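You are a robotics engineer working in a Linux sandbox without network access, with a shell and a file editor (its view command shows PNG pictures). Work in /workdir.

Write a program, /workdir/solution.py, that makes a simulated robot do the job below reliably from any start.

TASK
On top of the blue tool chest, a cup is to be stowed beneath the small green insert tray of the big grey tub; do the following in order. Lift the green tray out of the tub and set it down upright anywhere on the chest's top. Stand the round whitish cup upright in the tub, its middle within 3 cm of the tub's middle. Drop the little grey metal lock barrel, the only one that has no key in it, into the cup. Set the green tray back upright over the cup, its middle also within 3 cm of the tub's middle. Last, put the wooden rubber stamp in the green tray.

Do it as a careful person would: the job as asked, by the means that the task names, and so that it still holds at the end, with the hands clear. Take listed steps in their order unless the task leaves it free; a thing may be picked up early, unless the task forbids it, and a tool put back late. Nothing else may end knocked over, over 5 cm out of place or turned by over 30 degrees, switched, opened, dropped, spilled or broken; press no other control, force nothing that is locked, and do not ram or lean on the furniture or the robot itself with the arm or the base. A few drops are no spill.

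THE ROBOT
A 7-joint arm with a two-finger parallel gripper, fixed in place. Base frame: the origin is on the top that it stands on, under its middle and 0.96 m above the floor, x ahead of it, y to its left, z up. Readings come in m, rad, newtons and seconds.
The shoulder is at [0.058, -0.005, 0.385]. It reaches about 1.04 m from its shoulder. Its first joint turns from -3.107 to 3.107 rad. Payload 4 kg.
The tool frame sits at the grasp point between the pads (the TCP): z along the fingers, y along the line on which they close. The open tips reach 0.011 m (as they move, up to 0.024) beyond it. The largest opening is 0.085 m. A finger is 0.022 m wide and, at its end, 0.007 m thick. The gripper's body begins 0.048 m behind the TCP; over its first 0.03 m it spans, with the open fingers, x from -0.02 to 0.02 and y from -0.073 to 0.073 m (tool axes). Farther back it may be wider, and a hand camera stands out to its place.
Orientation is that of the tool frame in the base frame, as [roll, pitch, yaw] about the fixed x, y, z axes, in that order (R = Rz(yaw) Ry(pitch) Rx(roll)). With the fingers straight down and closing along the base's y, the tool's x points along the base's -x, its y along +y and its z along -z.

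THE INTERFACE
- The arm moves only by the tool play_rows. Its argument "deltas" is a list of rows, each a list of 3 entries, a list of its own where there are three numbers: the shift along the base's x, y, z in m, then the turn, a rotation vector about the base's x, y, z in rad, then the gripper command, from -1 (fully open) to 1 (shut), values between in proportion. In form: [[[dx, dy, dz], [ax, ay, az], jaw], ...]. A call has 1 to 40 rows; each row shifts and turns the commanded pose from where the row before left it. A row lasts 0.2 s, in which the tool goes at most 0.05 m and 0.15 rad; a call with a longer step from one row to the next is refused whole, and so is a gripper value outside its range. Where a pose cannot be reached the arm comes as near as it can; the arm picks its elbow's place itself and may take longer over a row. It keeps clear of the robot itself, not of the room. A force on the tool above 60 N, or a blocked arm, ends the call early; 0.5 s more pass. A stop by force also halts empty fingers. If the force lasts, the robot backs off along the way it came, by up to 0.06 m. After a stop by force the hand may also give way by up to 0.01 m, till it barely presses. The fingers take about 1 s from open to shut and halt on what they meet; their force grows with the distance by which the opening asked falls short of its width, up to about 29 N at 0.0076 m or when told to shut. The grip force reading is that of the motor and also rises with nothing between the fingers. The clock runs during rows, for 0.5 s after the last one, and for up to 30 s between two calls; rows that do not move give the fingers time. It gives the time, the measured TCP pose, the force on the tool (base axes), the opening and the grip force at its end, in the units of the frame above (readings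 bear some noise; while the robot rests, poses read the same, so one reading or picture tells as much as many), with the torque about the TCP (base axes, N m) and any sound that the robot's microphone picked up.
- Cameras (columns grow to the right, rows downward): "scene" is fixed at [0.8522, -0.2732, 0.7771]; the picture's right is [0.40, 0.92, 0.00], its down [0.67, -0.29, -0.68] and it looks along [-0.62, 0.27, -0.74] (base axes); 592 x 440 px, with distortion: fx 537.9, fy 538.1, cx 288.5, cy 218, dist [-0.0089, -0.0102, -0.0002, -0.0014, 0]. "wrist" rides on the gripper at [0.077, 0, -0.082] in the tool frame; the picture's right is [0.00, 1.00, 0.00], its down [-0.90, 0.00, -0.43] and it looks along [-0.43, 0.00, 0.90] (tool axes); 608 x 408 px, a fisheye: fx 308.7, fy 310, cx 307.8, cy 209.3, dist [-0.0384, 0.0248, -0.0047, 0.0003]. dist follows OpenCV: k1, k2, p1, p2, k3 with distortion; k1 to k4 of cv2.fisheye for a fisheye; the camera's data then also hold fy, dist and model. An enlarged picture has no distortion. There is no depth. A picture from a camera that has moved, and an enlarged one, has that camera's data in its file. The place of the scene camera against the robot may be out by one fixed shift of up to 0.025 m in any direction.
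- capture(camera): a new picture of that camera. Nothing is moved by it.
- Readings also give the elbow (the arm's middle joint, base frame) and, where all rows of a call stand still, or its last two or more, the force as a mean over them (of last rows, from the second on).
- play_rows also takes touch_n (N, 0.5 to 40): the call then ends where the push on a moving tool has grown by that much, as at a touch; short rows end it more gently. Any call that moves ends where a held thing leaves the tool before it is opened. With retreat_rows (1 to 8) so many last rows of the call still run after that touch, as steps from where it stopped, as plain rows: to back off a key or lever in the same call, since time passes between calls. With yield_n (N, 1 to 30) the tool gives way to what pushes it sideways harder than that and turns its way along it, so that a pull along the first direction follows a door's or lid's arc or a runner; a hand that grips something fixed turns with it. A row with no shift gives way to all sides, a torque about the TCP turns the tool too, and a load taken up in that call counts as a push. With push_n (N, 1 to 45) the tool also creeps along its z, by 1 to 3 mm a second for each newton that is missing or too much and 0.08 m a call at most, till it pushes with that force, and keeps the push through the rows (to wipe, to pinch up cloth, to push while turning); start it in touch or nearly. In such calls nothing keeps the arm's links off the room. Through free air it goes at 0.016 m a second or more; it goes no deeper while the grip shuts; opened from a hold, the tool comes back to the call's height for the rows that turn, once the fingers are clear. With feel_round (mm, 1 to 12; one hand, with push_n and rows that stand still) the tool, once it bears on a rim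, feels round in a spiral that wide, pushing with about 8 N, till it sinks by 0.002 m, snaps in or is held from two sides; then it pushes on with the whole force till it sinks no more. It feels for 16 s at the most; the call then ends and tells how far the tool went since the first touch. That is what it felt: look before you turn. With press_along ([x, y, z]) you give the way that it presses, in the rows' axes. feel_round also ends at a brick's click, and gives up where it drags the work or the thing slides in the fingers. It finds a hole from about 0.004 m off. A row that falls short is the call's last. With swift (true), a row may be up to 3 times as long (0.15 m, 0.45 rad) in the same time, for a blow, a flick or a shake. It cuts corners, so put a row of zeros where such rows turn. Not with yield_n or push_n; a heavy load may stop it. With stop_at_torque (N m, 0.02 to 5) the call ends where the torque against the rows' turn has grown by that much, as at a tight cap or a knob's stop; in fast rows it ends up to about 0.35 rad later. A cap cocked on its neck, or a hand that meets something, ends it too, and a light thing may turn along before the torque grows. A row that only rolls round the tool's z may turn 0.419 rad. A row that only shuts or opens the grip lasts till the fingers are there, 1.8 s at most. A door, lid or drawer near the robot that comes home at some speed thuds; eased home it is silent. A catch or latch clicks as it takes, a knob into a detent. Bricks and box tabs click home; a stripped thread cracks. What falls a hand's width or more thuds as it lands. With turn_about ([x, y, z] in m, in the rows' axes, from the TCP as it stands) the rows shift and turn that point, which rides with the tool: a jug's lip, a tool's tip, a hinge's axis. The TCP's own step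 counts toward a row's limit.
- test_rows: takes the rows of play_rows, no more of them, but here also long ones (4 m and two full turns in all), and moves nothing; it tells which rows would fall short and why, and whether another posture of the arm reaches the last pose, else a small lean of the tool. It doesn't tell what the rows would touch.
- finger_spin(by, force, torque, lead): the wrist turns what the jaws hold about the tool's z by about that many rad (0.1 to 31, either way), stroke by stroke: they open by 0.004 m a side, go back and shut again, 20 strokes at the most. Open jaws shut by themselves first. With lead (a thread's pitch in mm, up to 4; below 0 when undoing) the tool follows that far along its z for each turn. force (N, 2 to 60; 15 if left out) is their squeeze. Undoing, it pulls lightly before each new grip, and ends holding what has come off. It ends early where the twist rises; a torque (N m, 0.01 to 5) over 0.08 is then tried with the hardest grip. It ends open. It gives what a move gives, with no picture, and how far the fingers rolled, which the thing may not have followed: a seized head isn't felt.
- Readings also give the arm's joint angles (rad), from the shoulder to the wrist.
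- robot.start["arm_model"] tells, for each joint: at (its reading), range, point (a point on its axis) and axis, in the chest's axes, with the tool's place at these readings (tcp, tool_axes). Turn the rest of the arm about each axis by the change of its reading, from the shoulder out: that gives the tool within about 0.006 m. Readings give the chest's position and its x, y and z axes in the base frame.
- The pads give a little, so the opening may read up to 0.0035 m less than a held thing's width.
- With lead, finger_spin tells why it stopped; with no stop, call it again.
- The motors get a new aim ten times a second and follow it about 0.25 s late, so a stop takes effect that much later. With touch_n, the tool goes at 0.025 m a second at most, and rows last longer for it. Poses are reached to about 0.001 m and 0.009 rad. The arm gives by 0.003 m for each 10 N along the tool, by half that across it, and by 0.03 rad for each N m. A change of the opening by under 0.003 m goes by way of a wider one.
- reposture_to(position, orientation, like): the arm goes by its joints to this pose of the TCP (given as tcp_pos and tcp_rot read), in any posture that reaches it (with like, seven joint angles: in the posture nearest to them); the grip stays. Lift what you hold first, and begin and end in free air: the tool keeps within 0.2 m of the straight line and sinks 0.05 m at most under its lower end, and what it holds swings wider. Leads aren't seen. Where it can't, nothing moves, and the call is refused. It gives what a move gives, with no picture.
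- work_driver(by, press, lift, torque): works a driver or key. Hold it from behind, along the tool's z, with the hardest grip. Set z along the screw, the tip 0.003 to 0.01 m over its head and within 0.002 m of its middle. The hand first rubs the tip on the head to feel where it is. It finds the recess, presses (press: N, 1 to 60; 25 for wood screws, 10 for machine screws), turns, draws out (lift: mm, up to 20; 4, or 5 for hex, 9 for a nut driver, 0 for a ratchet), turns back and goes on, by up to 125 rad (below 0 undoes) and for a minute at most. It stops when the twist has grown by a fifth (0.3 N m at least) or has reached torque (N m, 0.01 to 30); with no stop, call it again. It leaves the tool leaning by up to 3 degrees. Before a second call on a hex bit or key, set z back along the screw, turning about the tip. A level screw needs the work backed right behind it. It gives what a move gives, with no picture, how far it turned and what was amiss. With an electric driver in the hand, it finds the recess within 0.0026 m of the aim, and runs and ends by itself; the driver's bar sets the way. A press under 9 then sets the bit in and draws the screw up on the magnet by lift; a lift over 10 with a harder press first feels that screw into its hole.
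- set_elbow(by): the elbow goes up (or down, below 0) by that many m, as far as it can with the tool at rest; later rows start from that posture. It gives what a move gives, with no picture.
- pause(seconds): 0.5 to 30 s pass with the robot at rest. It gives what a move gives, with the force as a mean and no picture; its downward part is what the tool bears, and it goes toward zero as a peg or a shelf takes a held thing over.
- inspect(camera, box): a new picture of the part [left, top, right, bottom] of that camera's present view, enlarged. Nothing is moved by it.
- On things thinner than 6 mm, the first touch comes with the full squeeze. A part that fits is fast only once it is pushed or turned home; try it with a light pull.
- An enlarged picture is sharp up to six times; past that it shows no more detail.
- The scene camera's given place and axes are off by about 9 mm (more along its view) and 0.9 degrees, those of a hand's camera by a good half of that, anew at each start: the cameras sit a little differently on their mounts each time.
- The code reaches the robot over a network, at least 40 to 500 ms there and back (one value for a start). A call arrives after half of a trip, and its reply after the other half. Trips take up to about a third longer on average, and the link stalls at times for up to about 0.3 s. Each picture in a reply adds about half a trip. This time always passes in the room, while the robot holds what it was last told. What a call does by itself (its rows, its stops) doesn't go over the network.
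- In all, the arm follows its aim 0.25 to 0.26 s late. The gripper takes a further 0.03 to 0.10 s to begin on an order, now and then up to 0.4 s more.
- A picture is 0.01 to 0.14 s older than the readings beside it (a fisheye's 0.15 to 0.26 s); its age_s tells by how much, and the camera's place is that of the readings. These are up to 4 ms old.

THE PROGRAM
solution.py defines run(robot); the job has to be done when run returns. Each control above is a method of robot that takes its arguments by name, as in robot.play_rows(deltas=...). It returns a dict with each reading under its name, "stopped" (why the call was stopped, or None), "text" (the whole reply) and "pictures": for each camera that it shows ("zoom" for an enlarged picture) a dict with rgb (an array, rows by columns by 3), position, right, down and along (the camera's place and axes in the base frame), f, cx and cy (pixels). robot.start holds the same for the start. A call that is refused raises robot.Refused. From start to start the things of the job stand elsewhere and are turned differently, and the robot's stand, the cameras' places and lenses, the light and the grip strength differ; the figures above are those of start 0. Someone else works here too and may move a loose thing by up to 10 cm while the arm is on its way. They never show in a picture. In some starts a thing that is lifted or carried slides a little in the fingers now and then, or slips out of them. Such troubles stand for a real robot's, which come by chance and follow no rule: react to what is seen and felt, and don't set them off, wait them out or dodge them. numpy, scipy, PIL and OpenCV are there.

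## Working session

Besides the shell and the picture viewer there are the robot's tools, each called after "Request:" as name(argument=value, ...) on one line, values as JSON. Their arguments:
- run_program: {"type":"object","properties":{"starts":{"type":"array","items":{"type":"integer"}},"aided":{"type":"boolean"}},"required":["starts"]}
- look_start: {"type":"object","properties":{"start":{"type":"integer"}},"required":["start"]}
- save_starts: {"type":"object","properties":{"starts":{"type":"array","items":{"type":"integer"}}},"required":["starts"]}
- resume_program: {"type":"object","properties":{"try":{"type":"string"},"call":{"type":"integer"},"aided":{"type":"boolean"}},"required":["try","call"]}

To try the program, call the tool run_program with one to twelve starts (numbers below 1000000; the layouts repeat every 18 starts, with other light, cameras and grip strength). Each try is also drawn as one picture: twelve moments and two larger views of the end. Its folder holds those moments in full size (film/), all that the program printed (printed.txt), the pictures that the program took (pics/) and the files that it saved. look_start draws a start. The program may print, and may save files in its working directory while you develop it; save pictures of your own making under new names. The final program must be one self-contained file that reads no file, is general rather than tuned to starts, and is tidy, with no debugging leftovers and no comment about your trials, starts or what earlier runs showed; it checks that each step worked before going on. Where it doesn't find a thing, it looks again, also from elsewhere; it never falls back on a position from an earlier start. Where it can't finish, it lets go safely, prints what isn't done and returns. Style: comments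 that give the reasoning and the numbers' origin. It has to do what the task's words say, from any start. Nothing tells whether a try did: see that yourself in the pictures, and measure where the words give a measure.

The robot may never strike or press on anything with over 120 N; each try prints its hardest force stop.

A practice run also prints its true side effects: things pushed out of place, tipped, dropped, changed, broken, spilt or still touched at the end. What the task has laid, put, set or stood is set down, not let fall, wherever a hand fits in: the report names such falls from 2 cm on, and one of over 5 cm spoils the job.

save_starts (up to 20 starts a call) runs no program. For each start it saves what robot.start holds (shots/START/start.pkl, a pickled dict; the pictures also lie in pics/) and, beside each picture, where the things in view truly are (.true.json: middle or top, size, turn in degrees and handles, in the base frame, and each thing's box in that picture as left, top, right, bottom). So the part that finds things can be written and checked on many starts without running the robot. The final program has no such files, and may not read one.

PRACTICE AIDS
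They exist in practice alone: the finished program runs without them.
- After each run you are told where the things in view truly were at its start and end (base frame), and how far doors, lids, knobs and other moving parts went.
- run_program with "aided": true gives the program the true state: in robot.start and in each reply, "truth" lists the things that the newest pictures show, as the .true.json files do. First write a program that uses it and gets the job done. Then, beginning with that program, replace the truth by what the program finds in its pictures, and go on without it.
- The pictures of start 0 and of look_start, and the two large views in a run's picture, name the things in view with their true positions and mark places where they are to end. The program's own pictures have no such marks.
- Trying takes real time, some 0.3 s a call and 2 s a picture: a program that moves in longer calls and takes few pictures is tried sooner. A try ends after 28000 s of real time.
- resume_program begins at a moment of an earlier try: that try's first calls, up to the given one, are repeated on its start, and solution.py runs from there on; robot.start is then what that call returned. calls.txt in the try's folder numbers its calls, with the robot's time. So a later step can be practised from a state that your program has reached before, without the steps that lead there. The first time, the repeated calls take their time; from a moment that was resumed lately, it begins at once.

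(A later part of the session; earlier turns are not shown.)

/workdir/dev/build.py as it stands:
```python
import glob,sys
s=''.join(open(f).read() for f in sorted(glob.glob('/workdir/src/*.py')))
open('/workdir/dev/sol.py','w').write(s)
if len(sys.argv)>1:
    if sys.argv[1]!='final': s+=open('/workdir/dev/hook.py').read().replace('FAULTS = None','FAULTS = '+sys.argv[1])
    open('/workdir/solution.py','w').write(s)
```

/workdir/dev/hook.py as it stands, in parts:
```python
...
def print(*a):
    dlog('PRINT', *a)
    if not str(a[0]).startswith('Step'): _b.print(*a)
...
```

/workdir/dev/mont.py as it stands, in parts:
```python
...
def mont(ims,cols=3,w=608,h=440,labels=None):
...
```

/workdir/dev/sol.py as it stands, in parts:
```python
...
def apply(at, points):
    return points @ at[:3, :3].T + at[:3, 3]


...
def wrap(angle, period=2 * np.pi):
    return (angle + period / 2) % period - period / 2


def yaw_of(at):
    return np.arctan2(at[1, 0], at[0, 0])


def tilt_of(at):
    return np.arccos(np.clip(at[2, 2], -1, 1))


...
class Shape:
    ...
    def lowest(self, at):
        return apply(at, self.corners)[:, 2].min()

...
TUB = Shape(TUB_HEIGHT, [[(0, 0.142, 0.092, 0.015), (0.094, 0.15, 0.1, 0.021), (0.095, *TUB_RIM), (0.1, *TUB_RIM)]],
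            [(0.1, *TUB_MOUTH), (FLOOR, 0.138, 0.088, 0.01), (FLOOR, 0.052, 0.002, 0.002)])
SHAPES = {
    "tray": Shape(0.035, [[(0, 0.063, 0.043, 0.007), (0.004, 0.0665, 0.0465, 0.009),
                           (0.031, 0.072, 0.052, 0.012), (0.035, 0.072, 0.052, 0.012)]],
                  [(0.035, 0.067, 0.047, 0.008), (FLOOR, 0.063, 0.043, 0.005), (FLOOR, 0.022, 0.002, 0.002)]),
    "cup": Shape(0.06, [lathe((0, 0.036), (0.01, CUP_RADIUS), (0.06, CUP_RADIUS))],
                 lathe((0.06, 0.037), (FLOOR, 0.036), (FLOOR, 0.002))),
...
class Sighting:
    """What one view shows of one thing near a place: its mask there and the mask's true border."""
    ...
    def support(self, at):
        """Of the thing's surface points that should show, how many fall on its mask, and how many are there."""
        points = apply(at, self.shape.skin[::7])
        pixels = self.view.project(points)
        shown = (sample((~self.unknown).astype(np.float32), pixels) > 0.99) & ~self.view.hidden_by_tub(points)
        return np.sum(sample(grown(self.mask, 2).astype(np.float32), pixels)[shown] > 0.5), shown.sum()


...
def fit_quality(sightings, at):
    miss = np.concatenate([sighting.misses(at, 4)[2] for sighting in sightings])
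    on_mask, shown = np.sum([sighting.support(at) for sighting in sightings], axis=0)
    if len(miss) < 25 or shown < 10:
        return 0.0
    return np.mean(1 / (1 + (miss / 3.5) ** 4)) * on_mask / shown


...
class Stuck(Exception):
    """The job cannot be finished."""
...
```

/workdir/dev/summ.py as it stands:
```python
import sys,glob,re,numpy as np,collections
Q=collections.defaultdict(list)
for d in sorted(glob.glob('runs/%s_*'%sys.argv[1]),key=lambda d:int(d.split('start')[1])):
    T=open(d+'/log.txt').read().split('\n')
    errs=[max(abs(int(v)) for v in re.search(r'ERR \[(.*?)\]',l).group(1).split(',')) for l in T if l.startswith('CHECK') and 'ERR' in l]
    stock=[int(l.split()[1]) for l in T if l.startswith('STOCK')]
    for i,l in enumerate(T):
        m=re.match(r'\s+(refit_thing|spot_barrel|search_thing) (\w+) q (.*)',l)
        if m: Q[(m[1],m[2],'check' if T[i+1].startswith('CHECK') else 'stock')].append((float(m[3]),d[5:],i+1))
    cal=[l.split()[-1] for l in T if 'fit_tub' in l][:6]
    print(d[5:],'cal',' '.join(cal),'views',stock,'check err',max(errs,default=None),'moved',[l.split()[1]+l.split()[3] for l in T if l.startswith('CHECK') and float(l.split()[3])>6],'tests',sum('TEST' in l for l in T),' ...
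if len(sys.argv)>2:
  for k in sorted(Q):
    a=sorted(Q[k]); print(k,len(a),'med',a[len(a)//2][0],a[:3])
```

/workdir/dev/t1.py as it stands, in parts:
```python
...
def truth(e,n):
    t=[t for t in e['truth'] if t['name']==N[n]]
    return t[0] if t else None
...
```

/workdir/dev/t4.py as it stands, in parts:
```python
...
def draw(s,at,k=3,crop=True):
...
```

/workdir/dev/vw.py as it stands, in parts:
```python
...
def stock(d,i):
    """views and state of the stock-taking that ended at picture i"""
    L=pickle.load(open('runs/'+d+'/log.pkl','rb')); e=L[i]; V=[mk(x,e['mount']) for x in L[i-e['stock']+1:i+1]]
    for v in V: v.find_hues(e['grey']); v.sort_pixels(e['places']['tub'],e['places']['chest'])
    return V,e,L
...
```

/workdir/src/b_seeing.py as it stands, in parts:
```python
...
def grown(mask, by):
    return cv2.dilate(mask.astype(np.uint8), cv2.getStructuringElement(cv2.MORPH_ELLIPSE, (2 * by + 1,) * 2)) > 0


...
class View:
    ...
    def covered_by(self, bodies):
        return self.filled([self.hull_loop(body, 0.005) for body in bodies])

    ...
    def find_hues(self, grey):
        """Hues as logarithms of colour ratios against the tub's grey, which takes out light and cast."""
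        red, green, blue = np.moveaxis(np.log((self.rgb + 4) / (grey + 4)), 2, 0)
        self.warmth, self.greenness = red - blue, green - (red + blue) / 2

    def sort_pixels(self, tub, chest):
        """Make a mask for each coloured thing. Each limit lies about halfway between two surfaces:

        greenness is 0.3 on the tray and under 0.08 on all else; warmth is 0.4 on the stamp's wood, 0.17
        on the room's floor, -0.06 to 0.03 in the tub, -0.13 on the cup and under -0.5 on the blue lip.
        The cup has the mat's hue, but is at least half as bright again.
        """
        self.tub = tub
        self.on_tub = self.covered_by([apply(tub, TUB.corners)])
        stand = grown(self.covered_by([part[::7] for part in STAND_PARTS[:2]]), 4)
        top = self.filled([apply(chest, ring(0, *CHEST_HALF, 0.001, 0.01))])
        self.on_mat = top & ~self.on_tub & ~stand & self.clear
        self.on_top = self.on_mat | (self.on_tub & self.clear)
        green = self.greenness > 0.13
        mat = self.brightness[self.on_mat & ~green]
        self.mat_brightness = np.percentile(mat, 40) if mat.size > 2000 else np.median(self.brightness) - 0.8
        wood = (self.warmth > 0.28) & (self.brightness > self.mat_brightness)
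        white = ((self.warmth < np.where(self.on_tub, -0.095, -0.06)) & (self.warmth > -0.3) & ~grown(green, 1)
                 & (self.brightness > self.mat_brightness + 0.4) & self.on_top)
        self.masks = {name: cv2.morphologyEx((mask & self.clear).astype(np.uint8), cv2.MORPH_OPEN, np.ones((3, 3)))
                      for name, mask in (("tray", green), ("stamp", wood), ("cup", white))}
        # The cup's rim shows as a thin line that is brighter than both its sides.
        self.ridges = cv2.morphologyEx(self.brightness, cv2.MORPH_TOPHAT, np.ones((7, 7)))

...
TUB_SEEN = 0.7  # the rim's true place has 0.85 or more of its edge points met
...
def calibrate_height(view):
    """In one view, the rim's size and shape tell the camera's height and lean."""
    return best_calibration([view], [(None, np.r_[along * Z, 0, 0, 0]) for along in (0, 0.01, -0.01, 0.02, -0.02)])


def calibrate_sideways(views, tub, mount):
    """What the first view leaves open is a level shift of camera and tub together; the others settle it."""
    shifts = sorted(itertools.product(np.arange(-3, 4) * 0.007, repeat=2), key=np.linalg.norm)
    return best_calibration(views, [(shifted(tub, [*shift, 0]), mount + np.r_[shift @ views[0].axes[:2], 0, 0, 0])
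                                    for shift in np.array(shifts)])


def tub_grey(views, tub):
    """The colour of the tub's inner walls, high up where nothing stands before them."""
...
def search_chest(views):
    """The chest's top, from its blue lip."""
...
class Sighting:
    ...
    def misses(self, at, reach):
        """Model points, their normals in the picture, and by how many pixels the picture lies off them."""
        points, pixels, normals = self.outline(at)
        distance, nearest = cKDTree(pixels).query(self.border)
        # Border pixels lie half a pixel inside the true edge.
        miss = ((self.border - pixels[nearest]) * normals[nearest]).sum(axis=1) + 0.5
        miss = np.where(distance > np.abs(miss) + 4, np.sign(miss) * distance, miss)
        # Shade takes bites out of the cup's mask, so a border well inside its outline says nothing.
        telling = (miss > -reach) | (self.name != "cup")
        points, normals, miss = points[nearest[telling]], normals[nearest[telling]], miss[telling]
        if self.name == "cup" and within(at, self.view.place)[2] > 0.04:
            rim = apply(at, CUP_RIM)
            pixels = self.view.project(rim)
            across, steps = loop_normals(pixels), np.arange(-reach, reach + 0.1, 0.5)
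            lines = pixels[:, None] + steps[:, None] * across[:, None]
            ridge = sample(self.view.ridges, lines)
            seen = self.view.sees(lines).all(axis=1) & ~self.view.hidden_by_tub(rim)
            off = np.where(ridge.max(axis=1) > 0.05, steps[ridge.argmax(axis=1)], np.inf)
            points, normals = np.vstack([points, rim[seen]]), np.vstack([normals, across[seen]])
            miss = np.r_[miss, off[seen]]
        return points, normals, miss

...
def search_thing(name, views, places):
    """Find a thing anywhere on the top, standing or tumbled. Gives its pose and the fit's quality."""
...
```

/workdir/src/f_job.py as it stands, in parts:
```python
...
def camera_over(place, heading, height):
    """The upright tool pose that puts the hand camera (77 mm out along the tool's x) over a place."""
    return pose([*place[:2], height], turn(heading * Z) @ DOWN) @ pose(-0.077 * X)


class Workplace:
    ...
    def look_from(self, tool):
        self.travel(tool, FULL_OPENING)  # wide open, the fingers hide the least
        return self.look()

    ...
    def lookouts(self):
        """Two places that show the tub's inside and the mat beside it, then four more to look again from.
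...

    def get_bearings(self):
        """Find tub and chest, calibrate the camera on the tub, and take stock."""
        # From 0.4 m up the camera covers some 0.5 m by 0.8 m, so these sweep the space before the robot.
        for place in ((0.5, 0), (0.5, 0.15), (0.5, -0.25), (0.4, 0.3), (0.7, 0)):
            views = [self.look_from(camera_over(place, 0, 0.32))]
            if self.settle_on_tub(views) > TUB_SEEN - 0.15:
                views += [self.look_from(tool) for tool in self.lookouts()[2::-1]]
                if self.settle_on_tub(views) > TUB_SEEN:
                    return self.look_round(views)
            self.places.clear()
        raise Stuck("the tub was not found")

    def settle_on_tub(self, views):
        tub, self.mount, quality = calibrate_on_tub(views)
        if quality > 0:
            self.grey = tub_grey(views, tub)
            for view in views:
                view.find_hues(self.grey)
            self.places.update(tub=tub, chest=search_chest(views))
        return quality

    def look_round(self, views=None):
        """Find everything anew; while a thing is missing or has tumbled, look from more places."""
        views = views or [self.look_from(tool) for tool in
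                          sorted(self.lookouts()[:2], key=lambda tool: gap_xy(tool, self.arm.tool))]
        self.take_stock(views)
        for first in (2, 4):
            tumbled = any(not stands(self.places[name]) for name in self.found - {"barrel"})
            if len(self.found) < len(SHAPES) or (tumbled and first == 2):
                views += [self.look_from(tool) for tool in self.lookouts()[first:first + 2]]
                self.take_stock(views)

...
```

```bash
cd /workdir && python3 - <<'EOF'
p='src/f_job.py'; s=open(p).read()
a=s.index('    def get_bearings(self):'); b=s.index('    def look_round(self')
new='''    def get_bearings(self):
        """Find tub and chest, calibrate the camera on the tub, and take stock."""
        # From 0.4 m up the camera covers some 0.5 m by 0.8 m, so these sweep the space before the robot.
        for place in ((0.5, 0), (0.5, 0.15), (0.5, -0.25), (0.4, 0.3), (0.7, 0)):
            views = [self.look_from(camera_over(place, 0, 0.32))]
            if self.settle_on(views, *calibrate_height(views[0])):
                views += [self.look_from(tool) for tool in self.lookouts()[2::-1]]
                if self.settle_on(views, *calibrate_sideways(views, self.places["tub"], self.mount)):
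                    return self.look_round(views)
            self.places.clear()
        raise Stuck("the tub was not found")

    def settle_on(self, views, tub, mount, quality):
        """Take over a calibration if it is good, and find the chest with it; gives whether it was good."""
        if quality < TUB_SEEN:
            return False
        self.mount, self.grey = mount, tub_grey(views, tub)
        for view in views:
            view.find_hues(self.grey)
        self.places.update(tub=tub, chest=search_chest(views))
        return True

'''
s=s[:a]+new+s[b:]
open(p,'w').write(s)
EOF
python3 dev/build.py; cat dev/vw.py dev/t4.py; python3 dev/summ.py 010 q; grep -n "STOCK\|picture\|refit\|search" runs/010_start2/log.txt | head -80
```

```text
import sys; sys.path.insert(0,'dev')
from t1 import *
from t4 import draw
def stock(d,i):
    """views and state of the stock-taking that ended at picture i"""
    L=pickle.load(open('runs/'+d+'/log.pkl','rb')); e=L[i]; V=[mk(x,e['mount']) for x in L[i-e['stock']+1:i+1]]
    for v in V: v.find_hues(e['grey']); v.sort_pixels(e['places']['tub'],e['places']['chest'])
    return V,e,L
if __name__=='__main__':
    ims=[];lab=[]
    for a in sys.argv[1:]:
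        d,i,n=a.split(':'); V,e,L=stock(d,int(i)); at=e['places'][n]
        for v in V[:4]:
            s=Sighting(v,n,at[:3,3],SHAPES[n].radius+0.02); im=draw(s,at)
            if im.size: ims.append(im); lab.append(f"{a} {fit_quality([s],at):.2f} {'/'.join(map(str,s.support(at)))}")
    cv2.imwrite('/tmp/m.png',mont(ims,4,400,340,lab))
import sys; sys.path.insert(0,'dev')
from t2 import *
def draw(s,at,k=3,crop=True):
    v=s.view
    im=cv2.resize(v.picture['rgb'][...,::-1],None,fx=k,fy=k,interpolation=cv2.INTER_CUBIC)
    P=lambda p:(int((p[0]+.5)*k),int((p[1]+.5)*k))
    l,_=cv2.findContours(cv2.resize(s.mask,None,fx=k,fy=k,interpolation=cv2.INTER_NEAREST),cv2.RETR_LIST,cv2.CHAIN_APPROX_NONE); cv2.drawContours(im,l,-1,(255,0,255),1)
    px=s.outline(at)[1]
    for p in px: cv2.circle(im,P(p),1,(0,0,255),-1)
    if s.name=='cup':
        for p in v.project(apply(at,CUP_RIM)): cv2.circle(im,P(p),1,(255,0,0),-1)
    for p in s.border: cv2.circle(im,P(p),2,(0,255,255),-1)
    lo=np.maximum((px.min(0)-20)*k,0).astype(int); hi=((px.max(0)+20)*k).astype(int)
    return im[lo[1]:hi[1],lo[0]:hi[0]] if crop else im
if __name__=='__main__':
    ims=[];lab=[]
    for a in sys.argv[1:]:
        d,i,n=a.split(':'); d='runs/'+d; e=pickle.load(open(d+'/log.pkl','rb'))[int(i)]
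        v=prep(d,e); t=truth(e,n); g=level(t['centre'],np.radians(t['yaw']))
        s=Sighting(v,n,g[:3,3],SHAPES[n].radius+0.02); at,q=fit_thing([s],g,RESTING)
        ims.append(draw(s,at)); lab.append(a+' %.2f'%q); print(a,s.support(at),np.round(np.percentile(np.abs(s.misses(at,4)[2]),[25,50,75,90]),1) if len(s.border) else '')
    cv2.imwrite('/tmp/m.png',mont(ims,3,500,440,lab))
010_start2 cal 0.98 0.98 0.98 0.99 0.57 0.99 views [4, 2, 4, 2, 2, 2, 4, 2] check err 2 moved [] tests 0 thud 0
010_start3 cal 0.87 0.87 0.51 0.95 0.95 0.95 views [4, 2, 2, 2, 2, 2] check err 2 moved [] tests 0 thud 0
010_start4 cal 0.98 0.98 0.98 0.97 0.56 0.97 views [4, 2, 2, 2, 2, 2] check err 2 moved [] tests 0 thud 0
010_start5 cal 0.98 0.98 0.98 0.96 0.96 0.96 views [4, 2, 2, 2, 2, 2] check err 2 moved [] tests 0 thud 0
010_start6 cal 0.98 0.98 0.98 0.99 0.99 0.99 views [4, 2, 2, 2, 2, 2] check err 2 moved [] tests 0 thud 0
010_start7 cal 1.00 1.00 1.00 0.99 0.99 0.99 views [4, 2, 2, 2, 2, 2] check err 1 moved [] tests 0 thud 0
010_start8 cal 0.86 0.86 0.49 0.95 0.95 0.95 views [4, 2, 2, 2, 2, 2] check err 2 moved [] tests 0 thud 0
010_start9 cal 1.00 1.00 1.00 0.99 0.99 0.99 views [4, 2, 2, 2, 2, 2] check err 3 moved [] tests 0 thud 0
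010_start10 cal 0.49 0.87 0.53 0.50 0.95 0.44 views [4, 2, 2, 2, 2, 2] check err 2 moved [] tests 0 thud 0
010_start11 cal 0.93 0.93 0.93 0.97 0.50 0.97 views [4, 2, 2, 2, 2, 2] check err 2 moved [] tests 0 thud 0
010_start12 cal 1.00 0.99 0.54 0.98 0.98 0.98 views [4, 2, 2, 2, 2, 2] check err 2 moved [] tests 0 thud 0
010_start13 cal 1.00 1.00 1.00 0.98 0.98 0.98 views [4, 2, 2, 2, 2, 2] check err 3 moved [] tests 0 thud 0
('refit_thing', 'cup', 'check') 24 med 0.95 [(0.88, '010_start12', 70), (0.9, '010_start7', 69), (0.91, '010_start12', 74)]
('refit_thing', 'cup', 'stock') 53 med 0.83 [(0.77, '010_start9', 86), (0.77, '010_start9', 118), (0.79, '010_start11', 88)]
('refit_thing', 'stamp', 'check') 25 med 0.98 [(0.93, '010_start2', 197), (0.94, '010_start5', 164), (0.95, '010_start12', 166)]
('refit_thing', 'stamp', 'stock') 71 med 0.87 [(0.53, '010_start2', 55), (0.54, '010_start2', 171), (0.57, '010_start2', 140)]
('refit_thing', 'tray', 'check') 48 med 0.98 [(0.84, '010_start12', 133), (0.86, '010_start5', 131), (0.86, '010_start6', 135)]
('refit_thing', 'tray', 'stock') 74 med 0.92 [(0.82, '010_start12', 55), (0.83, '010_start12', 87), (0.83, '010_start12', 119)]
('search_thing', 'cup', 'stock') 22 med 0.89 [(0.77, '010_start9', 87), (0.77, '010_start9', 119), (0.79, '010_start6', 89)]
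('search_thing', 'stamp', 'stock') 23 med 0.79 [(0.52, '010_start2', 56), (0.52, '010_start2', 172), (0.59, '010_start2', 141)]
('search_thing', 'tray', 'stock') 12 med 1.0 [(1.0, '010_start10', 17), (1.0, '010_start11', 18), (1.0, '010_start12', 18)]
('spot_barrel', 'chest', 'check') 24 med 0.93 [(0.82, '010_start6', 107), (0.84, '010_start6', 103), (0.86, '010_start2', 125)]
('spot_barrel', 'chest', 'stock') 97 med 0.89 [(0.1, '010_start11', 125), (0.18, '010_start10', 57), (0.18, '010_start13', 90)]
('spot_barrel', 'cup', 'stock') 15 med 0.63 [(0.18, '010_start13', 125), (0.18, '010_start9', 122), (0.28, '010_start6', 124)]
2:  [2] picture 0
7:  [4] picture 1
9:  [6] picture 2
11:  [8] picture 3
16:    refit_thing tray q 1.00
17:    search_thing tray q 1.00
18:    refit_thing cup q 0.94
19:    search_thing cup q 0.94
20:    search_thing stamp q 0.71
25:STOCK 4 views 2.3s found ['barrel', 'cup', 'stamp', 'tray'] chest
35:  [11] picture 4
36:    refit_thing tray q 1.00
39:  [13] picture 5
40:    refit_thing tray q 1.00
49:  [21] picture 6
51:  [23] picture 7
53:    refit_thing tray q 0.86
54:    refit_thing cup q 0.94
55:    refit_thing stamp q 0.53
56:    search_thing stamp q 0.52
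59:STOCK 2 views 1.0s found ['barrel', 'cup', 'tray'] chest
66:  [25] picture 8
68:  [27] picture 9
70:    refit_thing tray q 0.89
71:    refit_thing cup q 0.94
72:    refit_thing stamp q 0.72
73:    search_thing stamp q 0.72
78:STOCK 4 views 1.7s found ['barrel', 'cup', 'stamp', 'tray'] chest
87:  [30] picture 10
88:    refit_thing cup q 0.95
91:  [32] picture 11
92:    refit_thing cup q 0.95
101:  [40] picture 12
103:  [42] picture 13
105:    refit_thing tray q 0.86
106:    refit_thing cup q 0.87
107:    refit_thing stamp q 0.60
108:    search_thing stamp q 0.61
111:STOCK 2 views 0.8s found ['barrel', 'cup', 'stamp', 'tray'] chest
120:  [45] picture 14
124:  [47] picture 15
134:  [55] picture 16
136:  [57] picture 17
138:    refit_thing tray q 0.87
139:    refit_thing cup q 0.86
140:    refit_thing stamp q 0.57
141:    search_thing stamp q 0.59
143:STOCK 2 views 0.8s found ['barrel', 'cup', 'stamp', 'tray'] cup
152:  [60] picture 18
153:    refit_thing tray q 0.90
156:  [62] picture 19
157:    refit_thing tray q 0.98
166:  [70] picture 20
168:  [72] picture 21
170:    refit_thing tray q 0.99
171:    refit_thing stamp q 0.54
172:    search_thing stamp q 0.52
173:STOCK 2 views 0.6s found ['barrel', 'cup', 'tray'] cup
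180:  [74] picture 22
182:  [76] picture 23
184:    refit_thing tray q 0.99
185:    refit_thing stamp q 0.70
186:    search_thing stamp q 0.70
187:STOCK 4 views 1.2s found ['barrel', 'cup', 'stamp', 'tray'] cup
196:  [79] picture 24
197:    refit_thing stamp q 0.93
200:  [81] picture 25
201:    refit_thing stamp q 0.98
210:  [89] picture 26
212:  [91] picture 27
214:    refit_thing tray q 0.99
215:    refit_thing stamp q 0.82
216:STOCK 2 views 0.1s found ['barrel', 'cup', 'stamp', 'tray'] cup
```

```bash
cd /workdir && python3 dev/vw.py 010_start2:7:stamp 010_start2:27:stamp 010_start9:11:cup 010_start12:7:tray 010_start9:7:stamp 010_start11:11:cup
```

```text
(no output)
```

View /tmp/m.png

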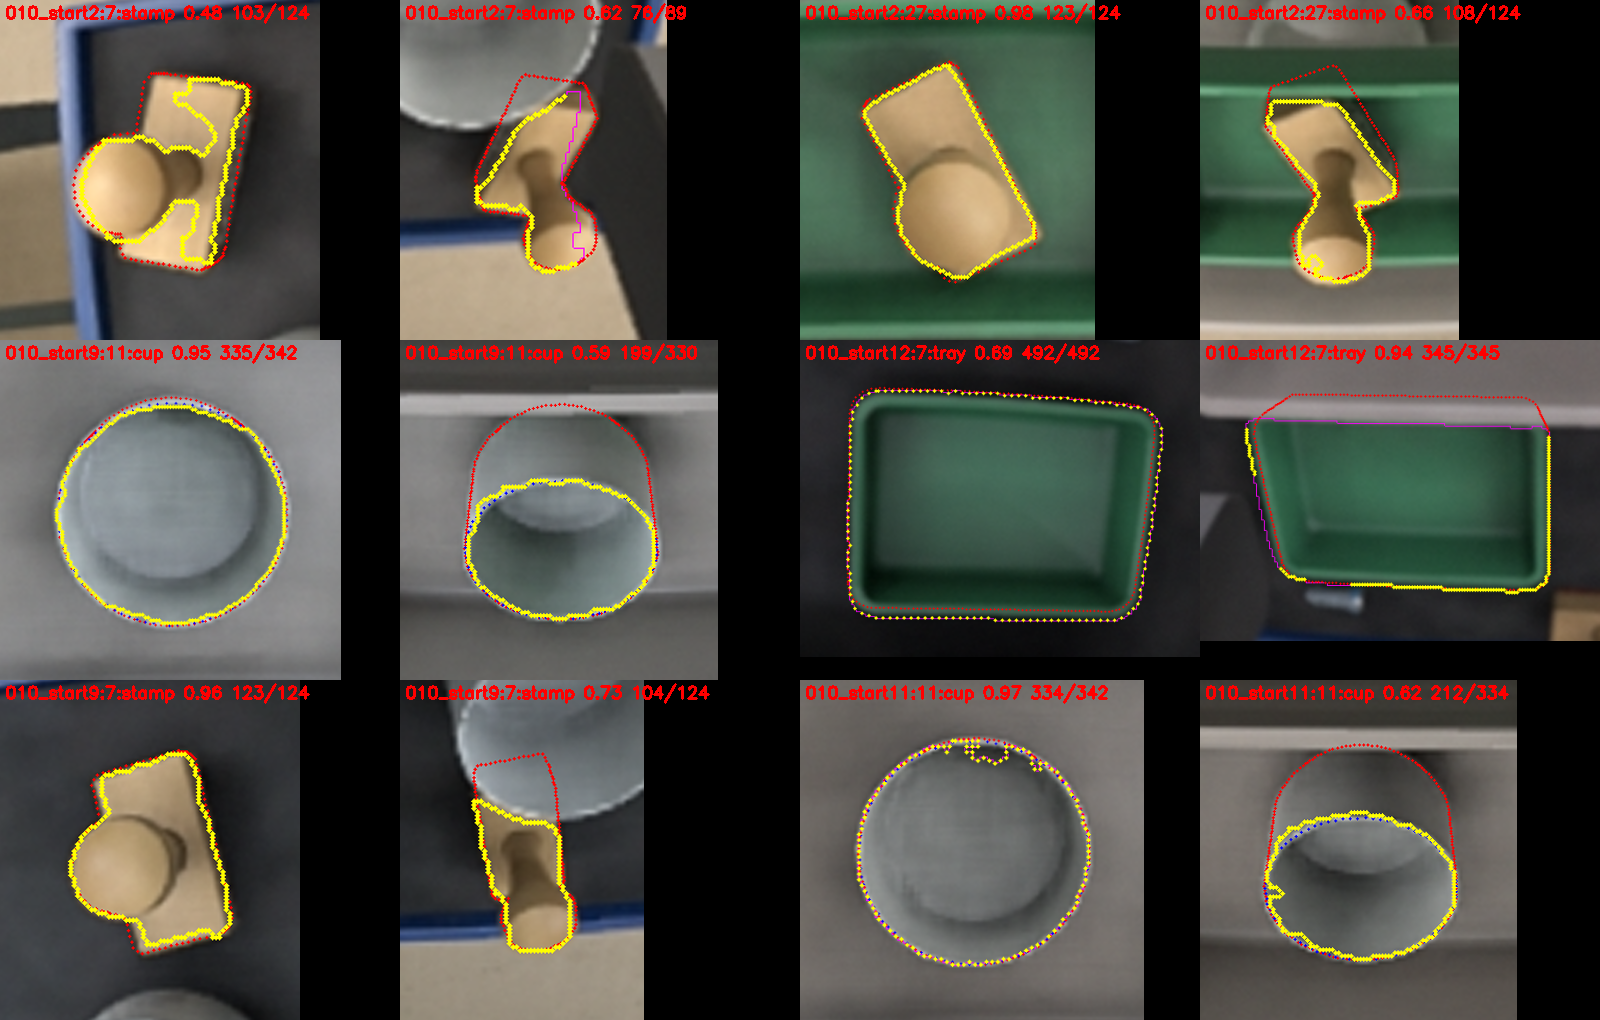

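```bash
cd /workdir && cat > dev/col2.py <<'EOF'
import sys; sys.path.insert(0,'dev')
from vw import *
for d in sorted(glob.glob('runs/0[01][09]_*')):
    L=pickle.load(open(d+'/log.pkl','rb')); idx=[i for i,e in enumerate(L) if 'stock' in e]
    W=[];B=[];O=[];R=[]
    for i in idx:
        V,e,_=stock(d[5:],i)
        if 'stamp' not in e['found']: continue
        for v in V:
            m=v.covered_by([apply(e['places']['stamp'],h) for h in SHAPES['stamp'].hulls])
            other=v.covered_by([apply(e['places'][n],SHAPES[n].corners) for n in ('cup',)]+([apply(e['places']['tub'],TUB.corners)] if i!=idx[-1] else []))
            core=~grown(~m,3)&v.clear&~grown(other,3)&(v.greenness<0.1)
            if core.sum()>300: W.append(np.percentile(v.warmth[core],5))
            rest=~grown(m,6)&~grown(~v.on_top,2)&(v.brightness>v.mat_brightness)
            op=cv2.erode(np.where(rest,v.warmth,-1).astype(np.float32),np.ones((5,5))); B.append(op.max())
            rest=~grown(m,6)&~v.on_top&v.clear&(v.brightness>v.mat_brightness); O.append(np.percentile(v.warmth[rest],90) if rest.sum()>100 else 0)
    print(d[5:],'stamp p5 min/med %.2f %.2f'%(min(W),np.median(W)),'top bg max %.2f med %.2f'%(max(B),np.median(B)),'off top p90 max %.2f med %.2f'%(max(O),np.median(O)),flush=True)
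EOF
python3 dev/col2.py
```

```text
009_start0 stamp p5 min/med 0.00 0.28 top bg max 0.05 med 0.04 off top p90 max 0.20 med 0.17
009_start1 stamp p5 min/med 0.34 0.37 top bg max 0.05 med 0.03 off top p90 max 0.19 med 0.18
010_start10 stamp p5 min/med -0.00 0.09 top bg max 0.06 med 0.05 off top p90 max 0.21 med 0.16
010_start11 stamp p5 min/med 0.33 0.35 top bg max 0.05 med 0.04 off top p90 max 0.20 med 0.19
010_start12 stamp p5 min/med 0.35 0.37 top bg max 0.06 med 0.05 off top p90 max 0.20 med 0.18
010_start13 stamp p5 min/med 0.34 0.37 top bg max 0.07 med 0.06 off top p90 max 0.21 med 0.19
010_start2 stamp p5 min/med 0.23 0.28 top bg max 0.05 med 0.04 off top p90 max 0.20 med 0.16
010_start3 stamp p5 min/med -0.01 0.04 top bg max 0.06 med 0.05 off top p90 max 0.21 med 0.18
010_start4 stamp p5 min/med 0.00 0.17 top bg max 0.05 med 0.04 off top p90 max 0.19 med 0.18
010_start5 stamp p5 min/med 0.30 0.32 top bg max 0.06 med 0.05 off top p90 max 0.22 med 0.16
010_start6 stamp p5 min/med 0.05 0.31 top bg max 0.06 med 0.04 off top p90 max 0.21 med 0.18
010_start7 stamp p5 min/med 0.30 0.34 top bg max 0.06 med 0.05 off top p90 max 0.21 med 0.18
010_start8 stamp p5 min/med 0.27 0.33 top bg max 0.07 med 0.05 off top p90 max 0.20 med 0.18
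010_start9 stamp p5 min/med 0.29 0.34 top bg max 0.05 med 0.04 off top p90 max 0.21 med 0.17
```

```bash
cd /workdir && python3 dev/vw.py 010_start3:3:stamp 010_start10:3:stamp 010_start4:7:stamp 010_start3:19:stamp
```

```text
(no output)
```

View /tmp/m.png

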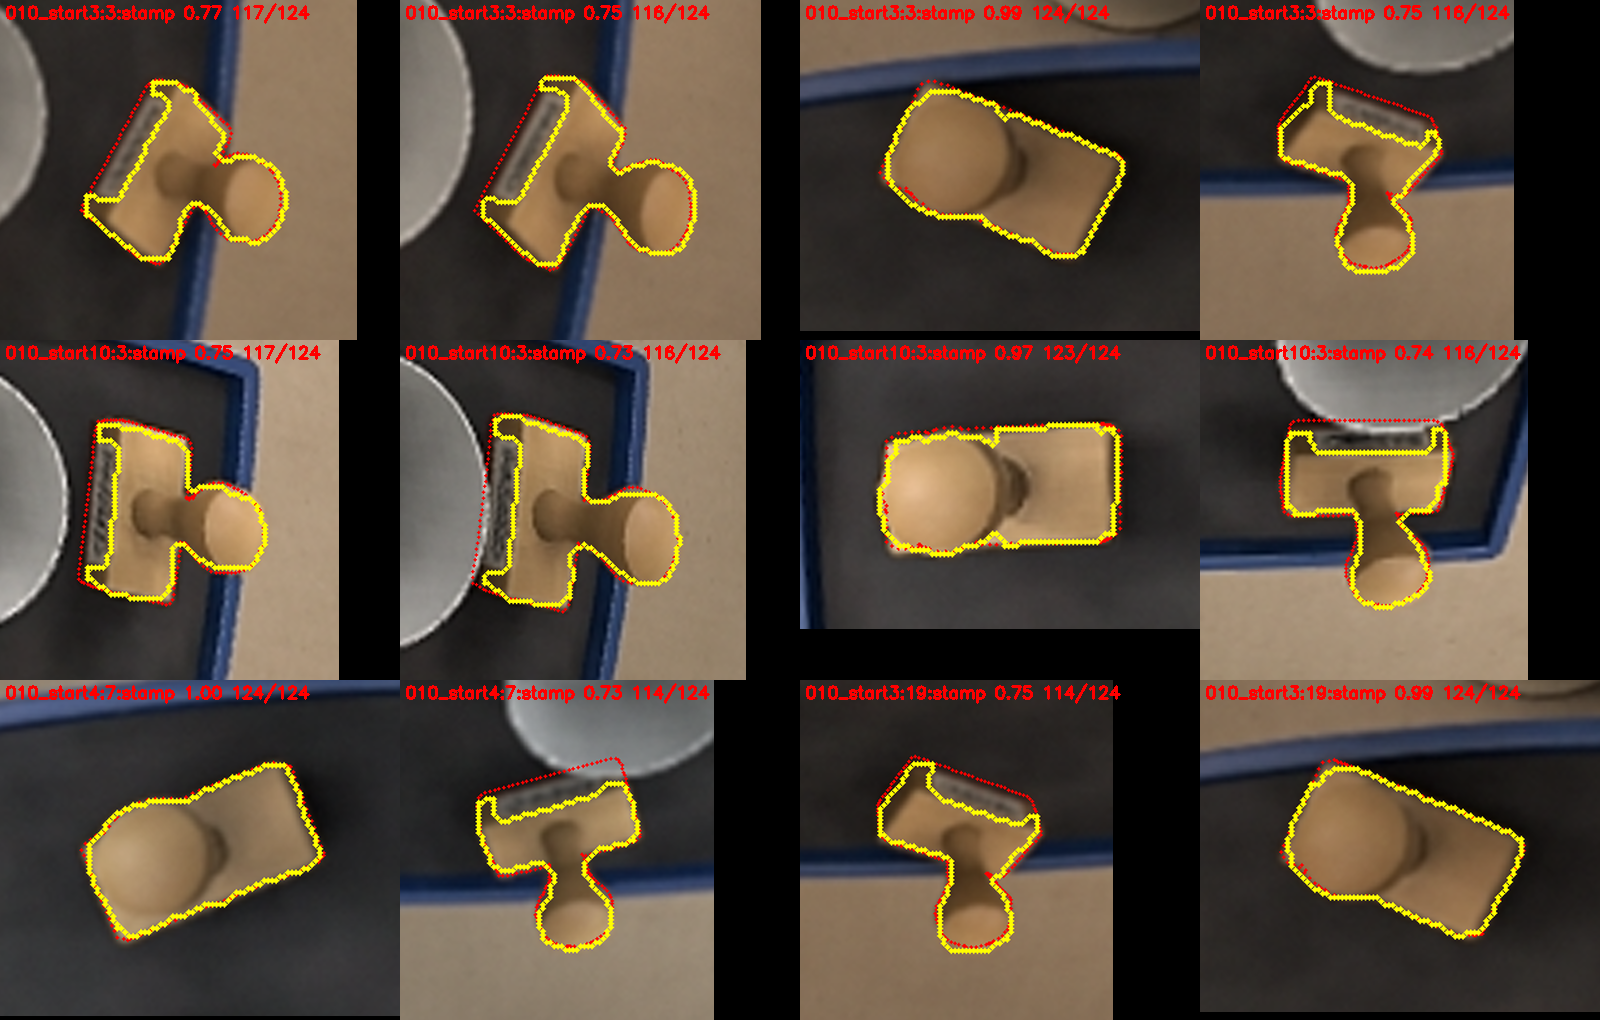

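```bash
cd /workdir && python3 - <<'EOF'
p='src/b_seeing.py'; s=open(p).read()
s=s.replace('''        greenness is 0.3 on the tray and under 0.08 on all else; warmth is 0.4 on the stamp's wood, 0.17
        on the room's floor, -0.06 to 0.03 in the tub, -0.13 on the cup and under -0.5 on the blue lip.
        The cup has the mat's hue, but is at least half as bright again.
''','''        greenness is 0.3 on the tray and under 0.08 on all else; warmth is 0.4 on the stamp's wood (0.25
        where it shines), 0.17 on the room's floor, -0.06 to 0.06 in the tub, -0.13 on the cup and under
        -0.5 on the blue lip. The cup has the mat's hue, but is at least half as bright again.
''')
s=s.replace("wood = (self.warmth > 0.28) &","wood = (self.warmth > np.where(self.on_top, 0.18, 0.28)) &")
s=s.replace('''        # Shade takes bites out of the cup's mask, so a border well inside its outline says nothing.
        telling = (miss > -reach) | (self.name != "cup")
''','''        # Shade takes bites out of the cup's mask, and its label out of the stamp's: they say nothing.
        telling = (miss > -reach) | (self.name == "tray")
''')
open(p,'w').write(s)
EOF
python3 dev/build.py
cat > dev/reg.py <<'EOF'
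"""offline: search from scratch in each logged stock-taking; margins of the right fit over the best wrong one"""
import sys; sys.path.insert(0,'dev')
from vw import *
import sol
name=sys.argv[1]
for d in sorted(glob.glob('runs/'+sys.argv[2]+'_*'))[int(sys.argv[3])::2]:
    L=pickle.load(open(d+'/log.pkl','rb')); idx=[i for i,e in enumerate(L) if 'stock' in e]; out=[]
    for i in idx:
        V,e,_=stock(d[5:],i); V=V[-2:] if i==3 else V[:2]
        t=[truth(x,name) for x in L[i-e['stock']+1:i+1] if truth(x,name)]
        if not t or name not in e['found']: continue
        if name=='cup' and e['places']['tray'][2,3]>0.07: continue
        c=np.array(t[-1]['centre']); fits=[]; f=sol.fit_thing
        def g(*a): r=f(*a); fits.append(r); return r
        sol.fit_thing=g; sol.SURE_FIT=2; sol.search_thing(name,V,e['places']); sol.fit_thing=f
        right=lambda a: np.linalg.norm(a[:3,3]-c)<0.008 and tilt_of(a)<0.25
        good=max([(q,np.linalg.norm(a[:3,3]-c)*1000,abs(np.degrees(wrap(yaw_of(a)-np.radians(t[-1]['yaw']),np.pi)))) for a,q in fits if right(a) and tilt_of(a)<0.01],default=(0,0,0))
        out.append("%.2f(%.0f,%.0f)"%good+"/%.2f"%max([q for a,q in fits if not right(a) and -0.012<SHAPES[name].lowest(a)<0.11],default=0))
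    print(d[5:],' '.join(out),flush=True)
EOF
export OMP_NUM_THREADS=1; (python3 dev/reg.py stamp 010 0 > /tmp/a.txt & python3 dev/reg.py stamp 010 1 > /tmp/b.txt; wait); cat /tmp/a.txt /tmp/b.txt;  (python3 dev/reg.py cup 010 0 > /tmp/a.txt & python3 dev/reg.py cup 010 1 > /tmp/b.txt; wait); cat /tmp/a.txt /tmp/b.txt
```

```text
010_start10 0.96(2,2)/0.56 0.95(2,2)/0.54 0.95(2,1)/0.52 0.96(2,1)/0.52 0.95(2,3)/0.50 0.91(1,0)/0.59
010_start12 0.98(1,0)/0.51 0.98(1,1)/0.53 0.98(1,1)/0.49 0.98(1,1)/0.61 0.99(1,0)/0.51 0.90(2,1)/0.51
010_start2 0.88(4,1)/0.66 0.89(3,2)/0.65 0.92(4,1)/0.56 0.93(4,1)/0.57 0.92(4,2)/0.53 0.91(2,0)/0.59
010_start4 0.94(2,1)/0.57 0.94(1,1)/0.54 0.95(1,1)/0.56 0.95(1,1)/0.54 0.95(2,0)/0.54 0.94(1,1)/0.60
010_start6 0.93(2,1)/0.64 0.92(2,1)/0.64 0.94(2,3)/0.64 0.95(2,3)/0.63 0.95(2,3)/0.62 0.89(1,0)/0.44
010_start8 0.90(2,3)/0.64 0.89(2,2)/0.64 0.94(2,1)/0.62 0.95(1,1)/0.63 0.95(1,1)/0.60 0.91(2,0)/0.53
010_start11 0.99(3,0)/0.54 0.99(3,1)/0.53 0.99(3,1)/0.54 0.99(3,1)/0.57 0.99(3,1)/0.57 0.96(1,0)/0.90
010_start13 0.99(1,1)/0.53 0.99(1,0)/0.55 0.99(1,0)/0.51 0.98(1,2)/0.48 0.99(1,1)/0.49 0.90(2,0)/0.53
010_start3 0.95(2,1)/0.57 0.95(1,1)/0.56 0.95(1,0)/0.55 0.96(1,0)/0.55 0.96(1,0)/0.56 0.91(1,0)/0.46
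010_start5 0.88(2,1)/0.60 0.88(2,3)/0.53 0.98(1,1)/0.55 0.99(1,0)/0.57 0.98(1,0)/0.55 0.90(1,0)/0.55
010_start7 0.94(3,1)/0.55 0.93(2,0)/0.55 0.98(3,0)/0.57 0.98(3,1)/0.54 0.99(3,0)/0.57 0.95(1,0)/0.79
010_start9 0.91(1,0)/0.67 0.92(1,0)/0.69 0.99(1,1)/0.61 0.99(1,1)/0.61 0.99(1,0)/0.61 0.92(2,0)/0.53
010_start10 0.95(2,75)/0.83 0.94(1,82)/0.84 0.84(1,89)/0.73 0.84(2,88)/0.76
010_start12 0.82(1,70)/0.84 0.86(1,85)/0.85 0.83(1,0)/0.74 0.82(1,25)/0.74
010_start2 0.95(2,3)/0.86 0.95(2,17)/0.86 0.95(2,17)/0.86 0.88(2,81)/0.78 0.86(2,79)/0.77
010_start4 0.92(2,6)/0.88 0.91(2,18)/0.90 0.80(1,36)/0.65 0.80(1,46)/0.66
010_start6 0.92(2,2)/0.86 0.89(2,7)/0.84 0.79(1,52)/0.65 0.81(2,37)/0.66
010_start8 0.95(1,5)/0.86 0.93(1,4)/0.86 0.81(1,10)/0.64 0.81(1,31)/0.73
010_start11 0.92(2,33)/0.88 0.93(2,53)/0.90 0.80(2,76)/0.73 0.80(2,63)/0.74
010_start13 0.87(1,83)/0.85 0.88(1,59)/0.82 0.81(1,16)/0.63 0.80(1,27)/0.67
010_start3 0.90(1,4)/0.88 0.83(1,1)/0.83 0.80(1,24)/0.65 0.80(1,11)/0.62
010_start5 0.90(2,2)/0.91 0.90(3,4)/0.89 0.80(1,12)/0.65 0.80(1,7)/0.77
010_start7 0.91(3,2)/0.88 0.92(2,15)/0.89 0.81(1,80)/0.65 0.82(1,68)/0.67
010_start9 0.90(2,15)/0.86 0.90(2,11)/0.88 0.77(2,55)/0.68 0.77(2,53)/0.66
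```

```bash
cd /workdir && cat > dev/reg2.py <<'EOF'
import sys; sys.path.insert(0,'dev')
from vw import *
import sol
ims=[];lab=[]
for a in sys.argv[1:]:
    d,i,name=a.split(':'); i=int(i); V,e,L=stock(d,i); V=V[-2:] if i==3 else V[:2]
    t=[truth(x,name) for x in L[i-e['stock']+1:i+1] if truth(x,name)]; c=np.array(t[-1]['centre']); fits=[]; f=sol.fit_thing
    def g(*a): r=f(*a); fits.append(r); return r
    sol.fit_thing=g; sol.SURE_FIT=2; sol.search_thing(name,V,e['places']); sol.fit_thing=f
    right=lambda a: np.linalg.norm(a[:3,3]-c)<0.008 and tilt_of(a)<0.25
    good=max([x for x in fits if right(x[0]) and tilt_of(x[0])<0.01],key=lambda x:x[1]); bad=max([x for x in fits if not right(x[0]) and -0.012<SHAPES[name].lowest(x[0])<0.11],key=lambda x:x[1])
    print(a,[(round(q,2),int(np.degrees(tilt_of(at))),int(1000*SHAPES[name].lowest(at))) for at,q in sorted(fits,key=lambda x:-x[1])[:8]])
    for at,q in (good,bad):
        for v in V:
            s=Sighting(v,name,at[:3,3],SHAPES[name].radius+0.02); im=draw(s,at)
            if im.size: ims.append(im); lab.append(f"{a[9:]} t{np.degrees(tilt_of(at)):.0f} {fit_quality([s],at):.2f} {'/'.join(map(str,s.support(at)))}")
cv2.imwrite('/tmp/m.png',mont(ims,4,400,340,lab))
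EOF
python3 dev/reg2.py 010_start12:3:cup 010_start3:7:cup 010_start5:15:cup
```

```text
010_start12:3:cup [(np.float64(0.84), 73, 0), (np.float64(0.82), 0, 0), (np.float64(0.81), 109, -3), (np.float64(0.68), 106, -1), (np.float64(0.65), 105, -3), (np.float64(0.62), 91, 10), (np.float64(0.62), 109, -6), (np.float64(0.51), 89, -6)]
010_start3:7:cup [(np.float64(0.83), 0, 0), (np.float64(0.83), 0, 0), (np.float64(0.83), 102, 0), (np.float64(0.82), 102, 0), (np.float64(0.72), 117, -1), (np.float64(0.72), 108, 0), (np.float64(0.71), 101, -5), (np.float64(0.71), 82, 1)]
010_start5:15:cup [(np.float64(0.8), 0, 4), (np.float64(0.8), 0, 4), (np.float64(0.77), 128, -2), (np.float64(0.66), 104, -2), (np.float64(0.66), 99, -4), (np.float64(0.66), 103, -1), (np.float64(0.65), 105, -2), (np.float64(0.64), 104, 0)]
```

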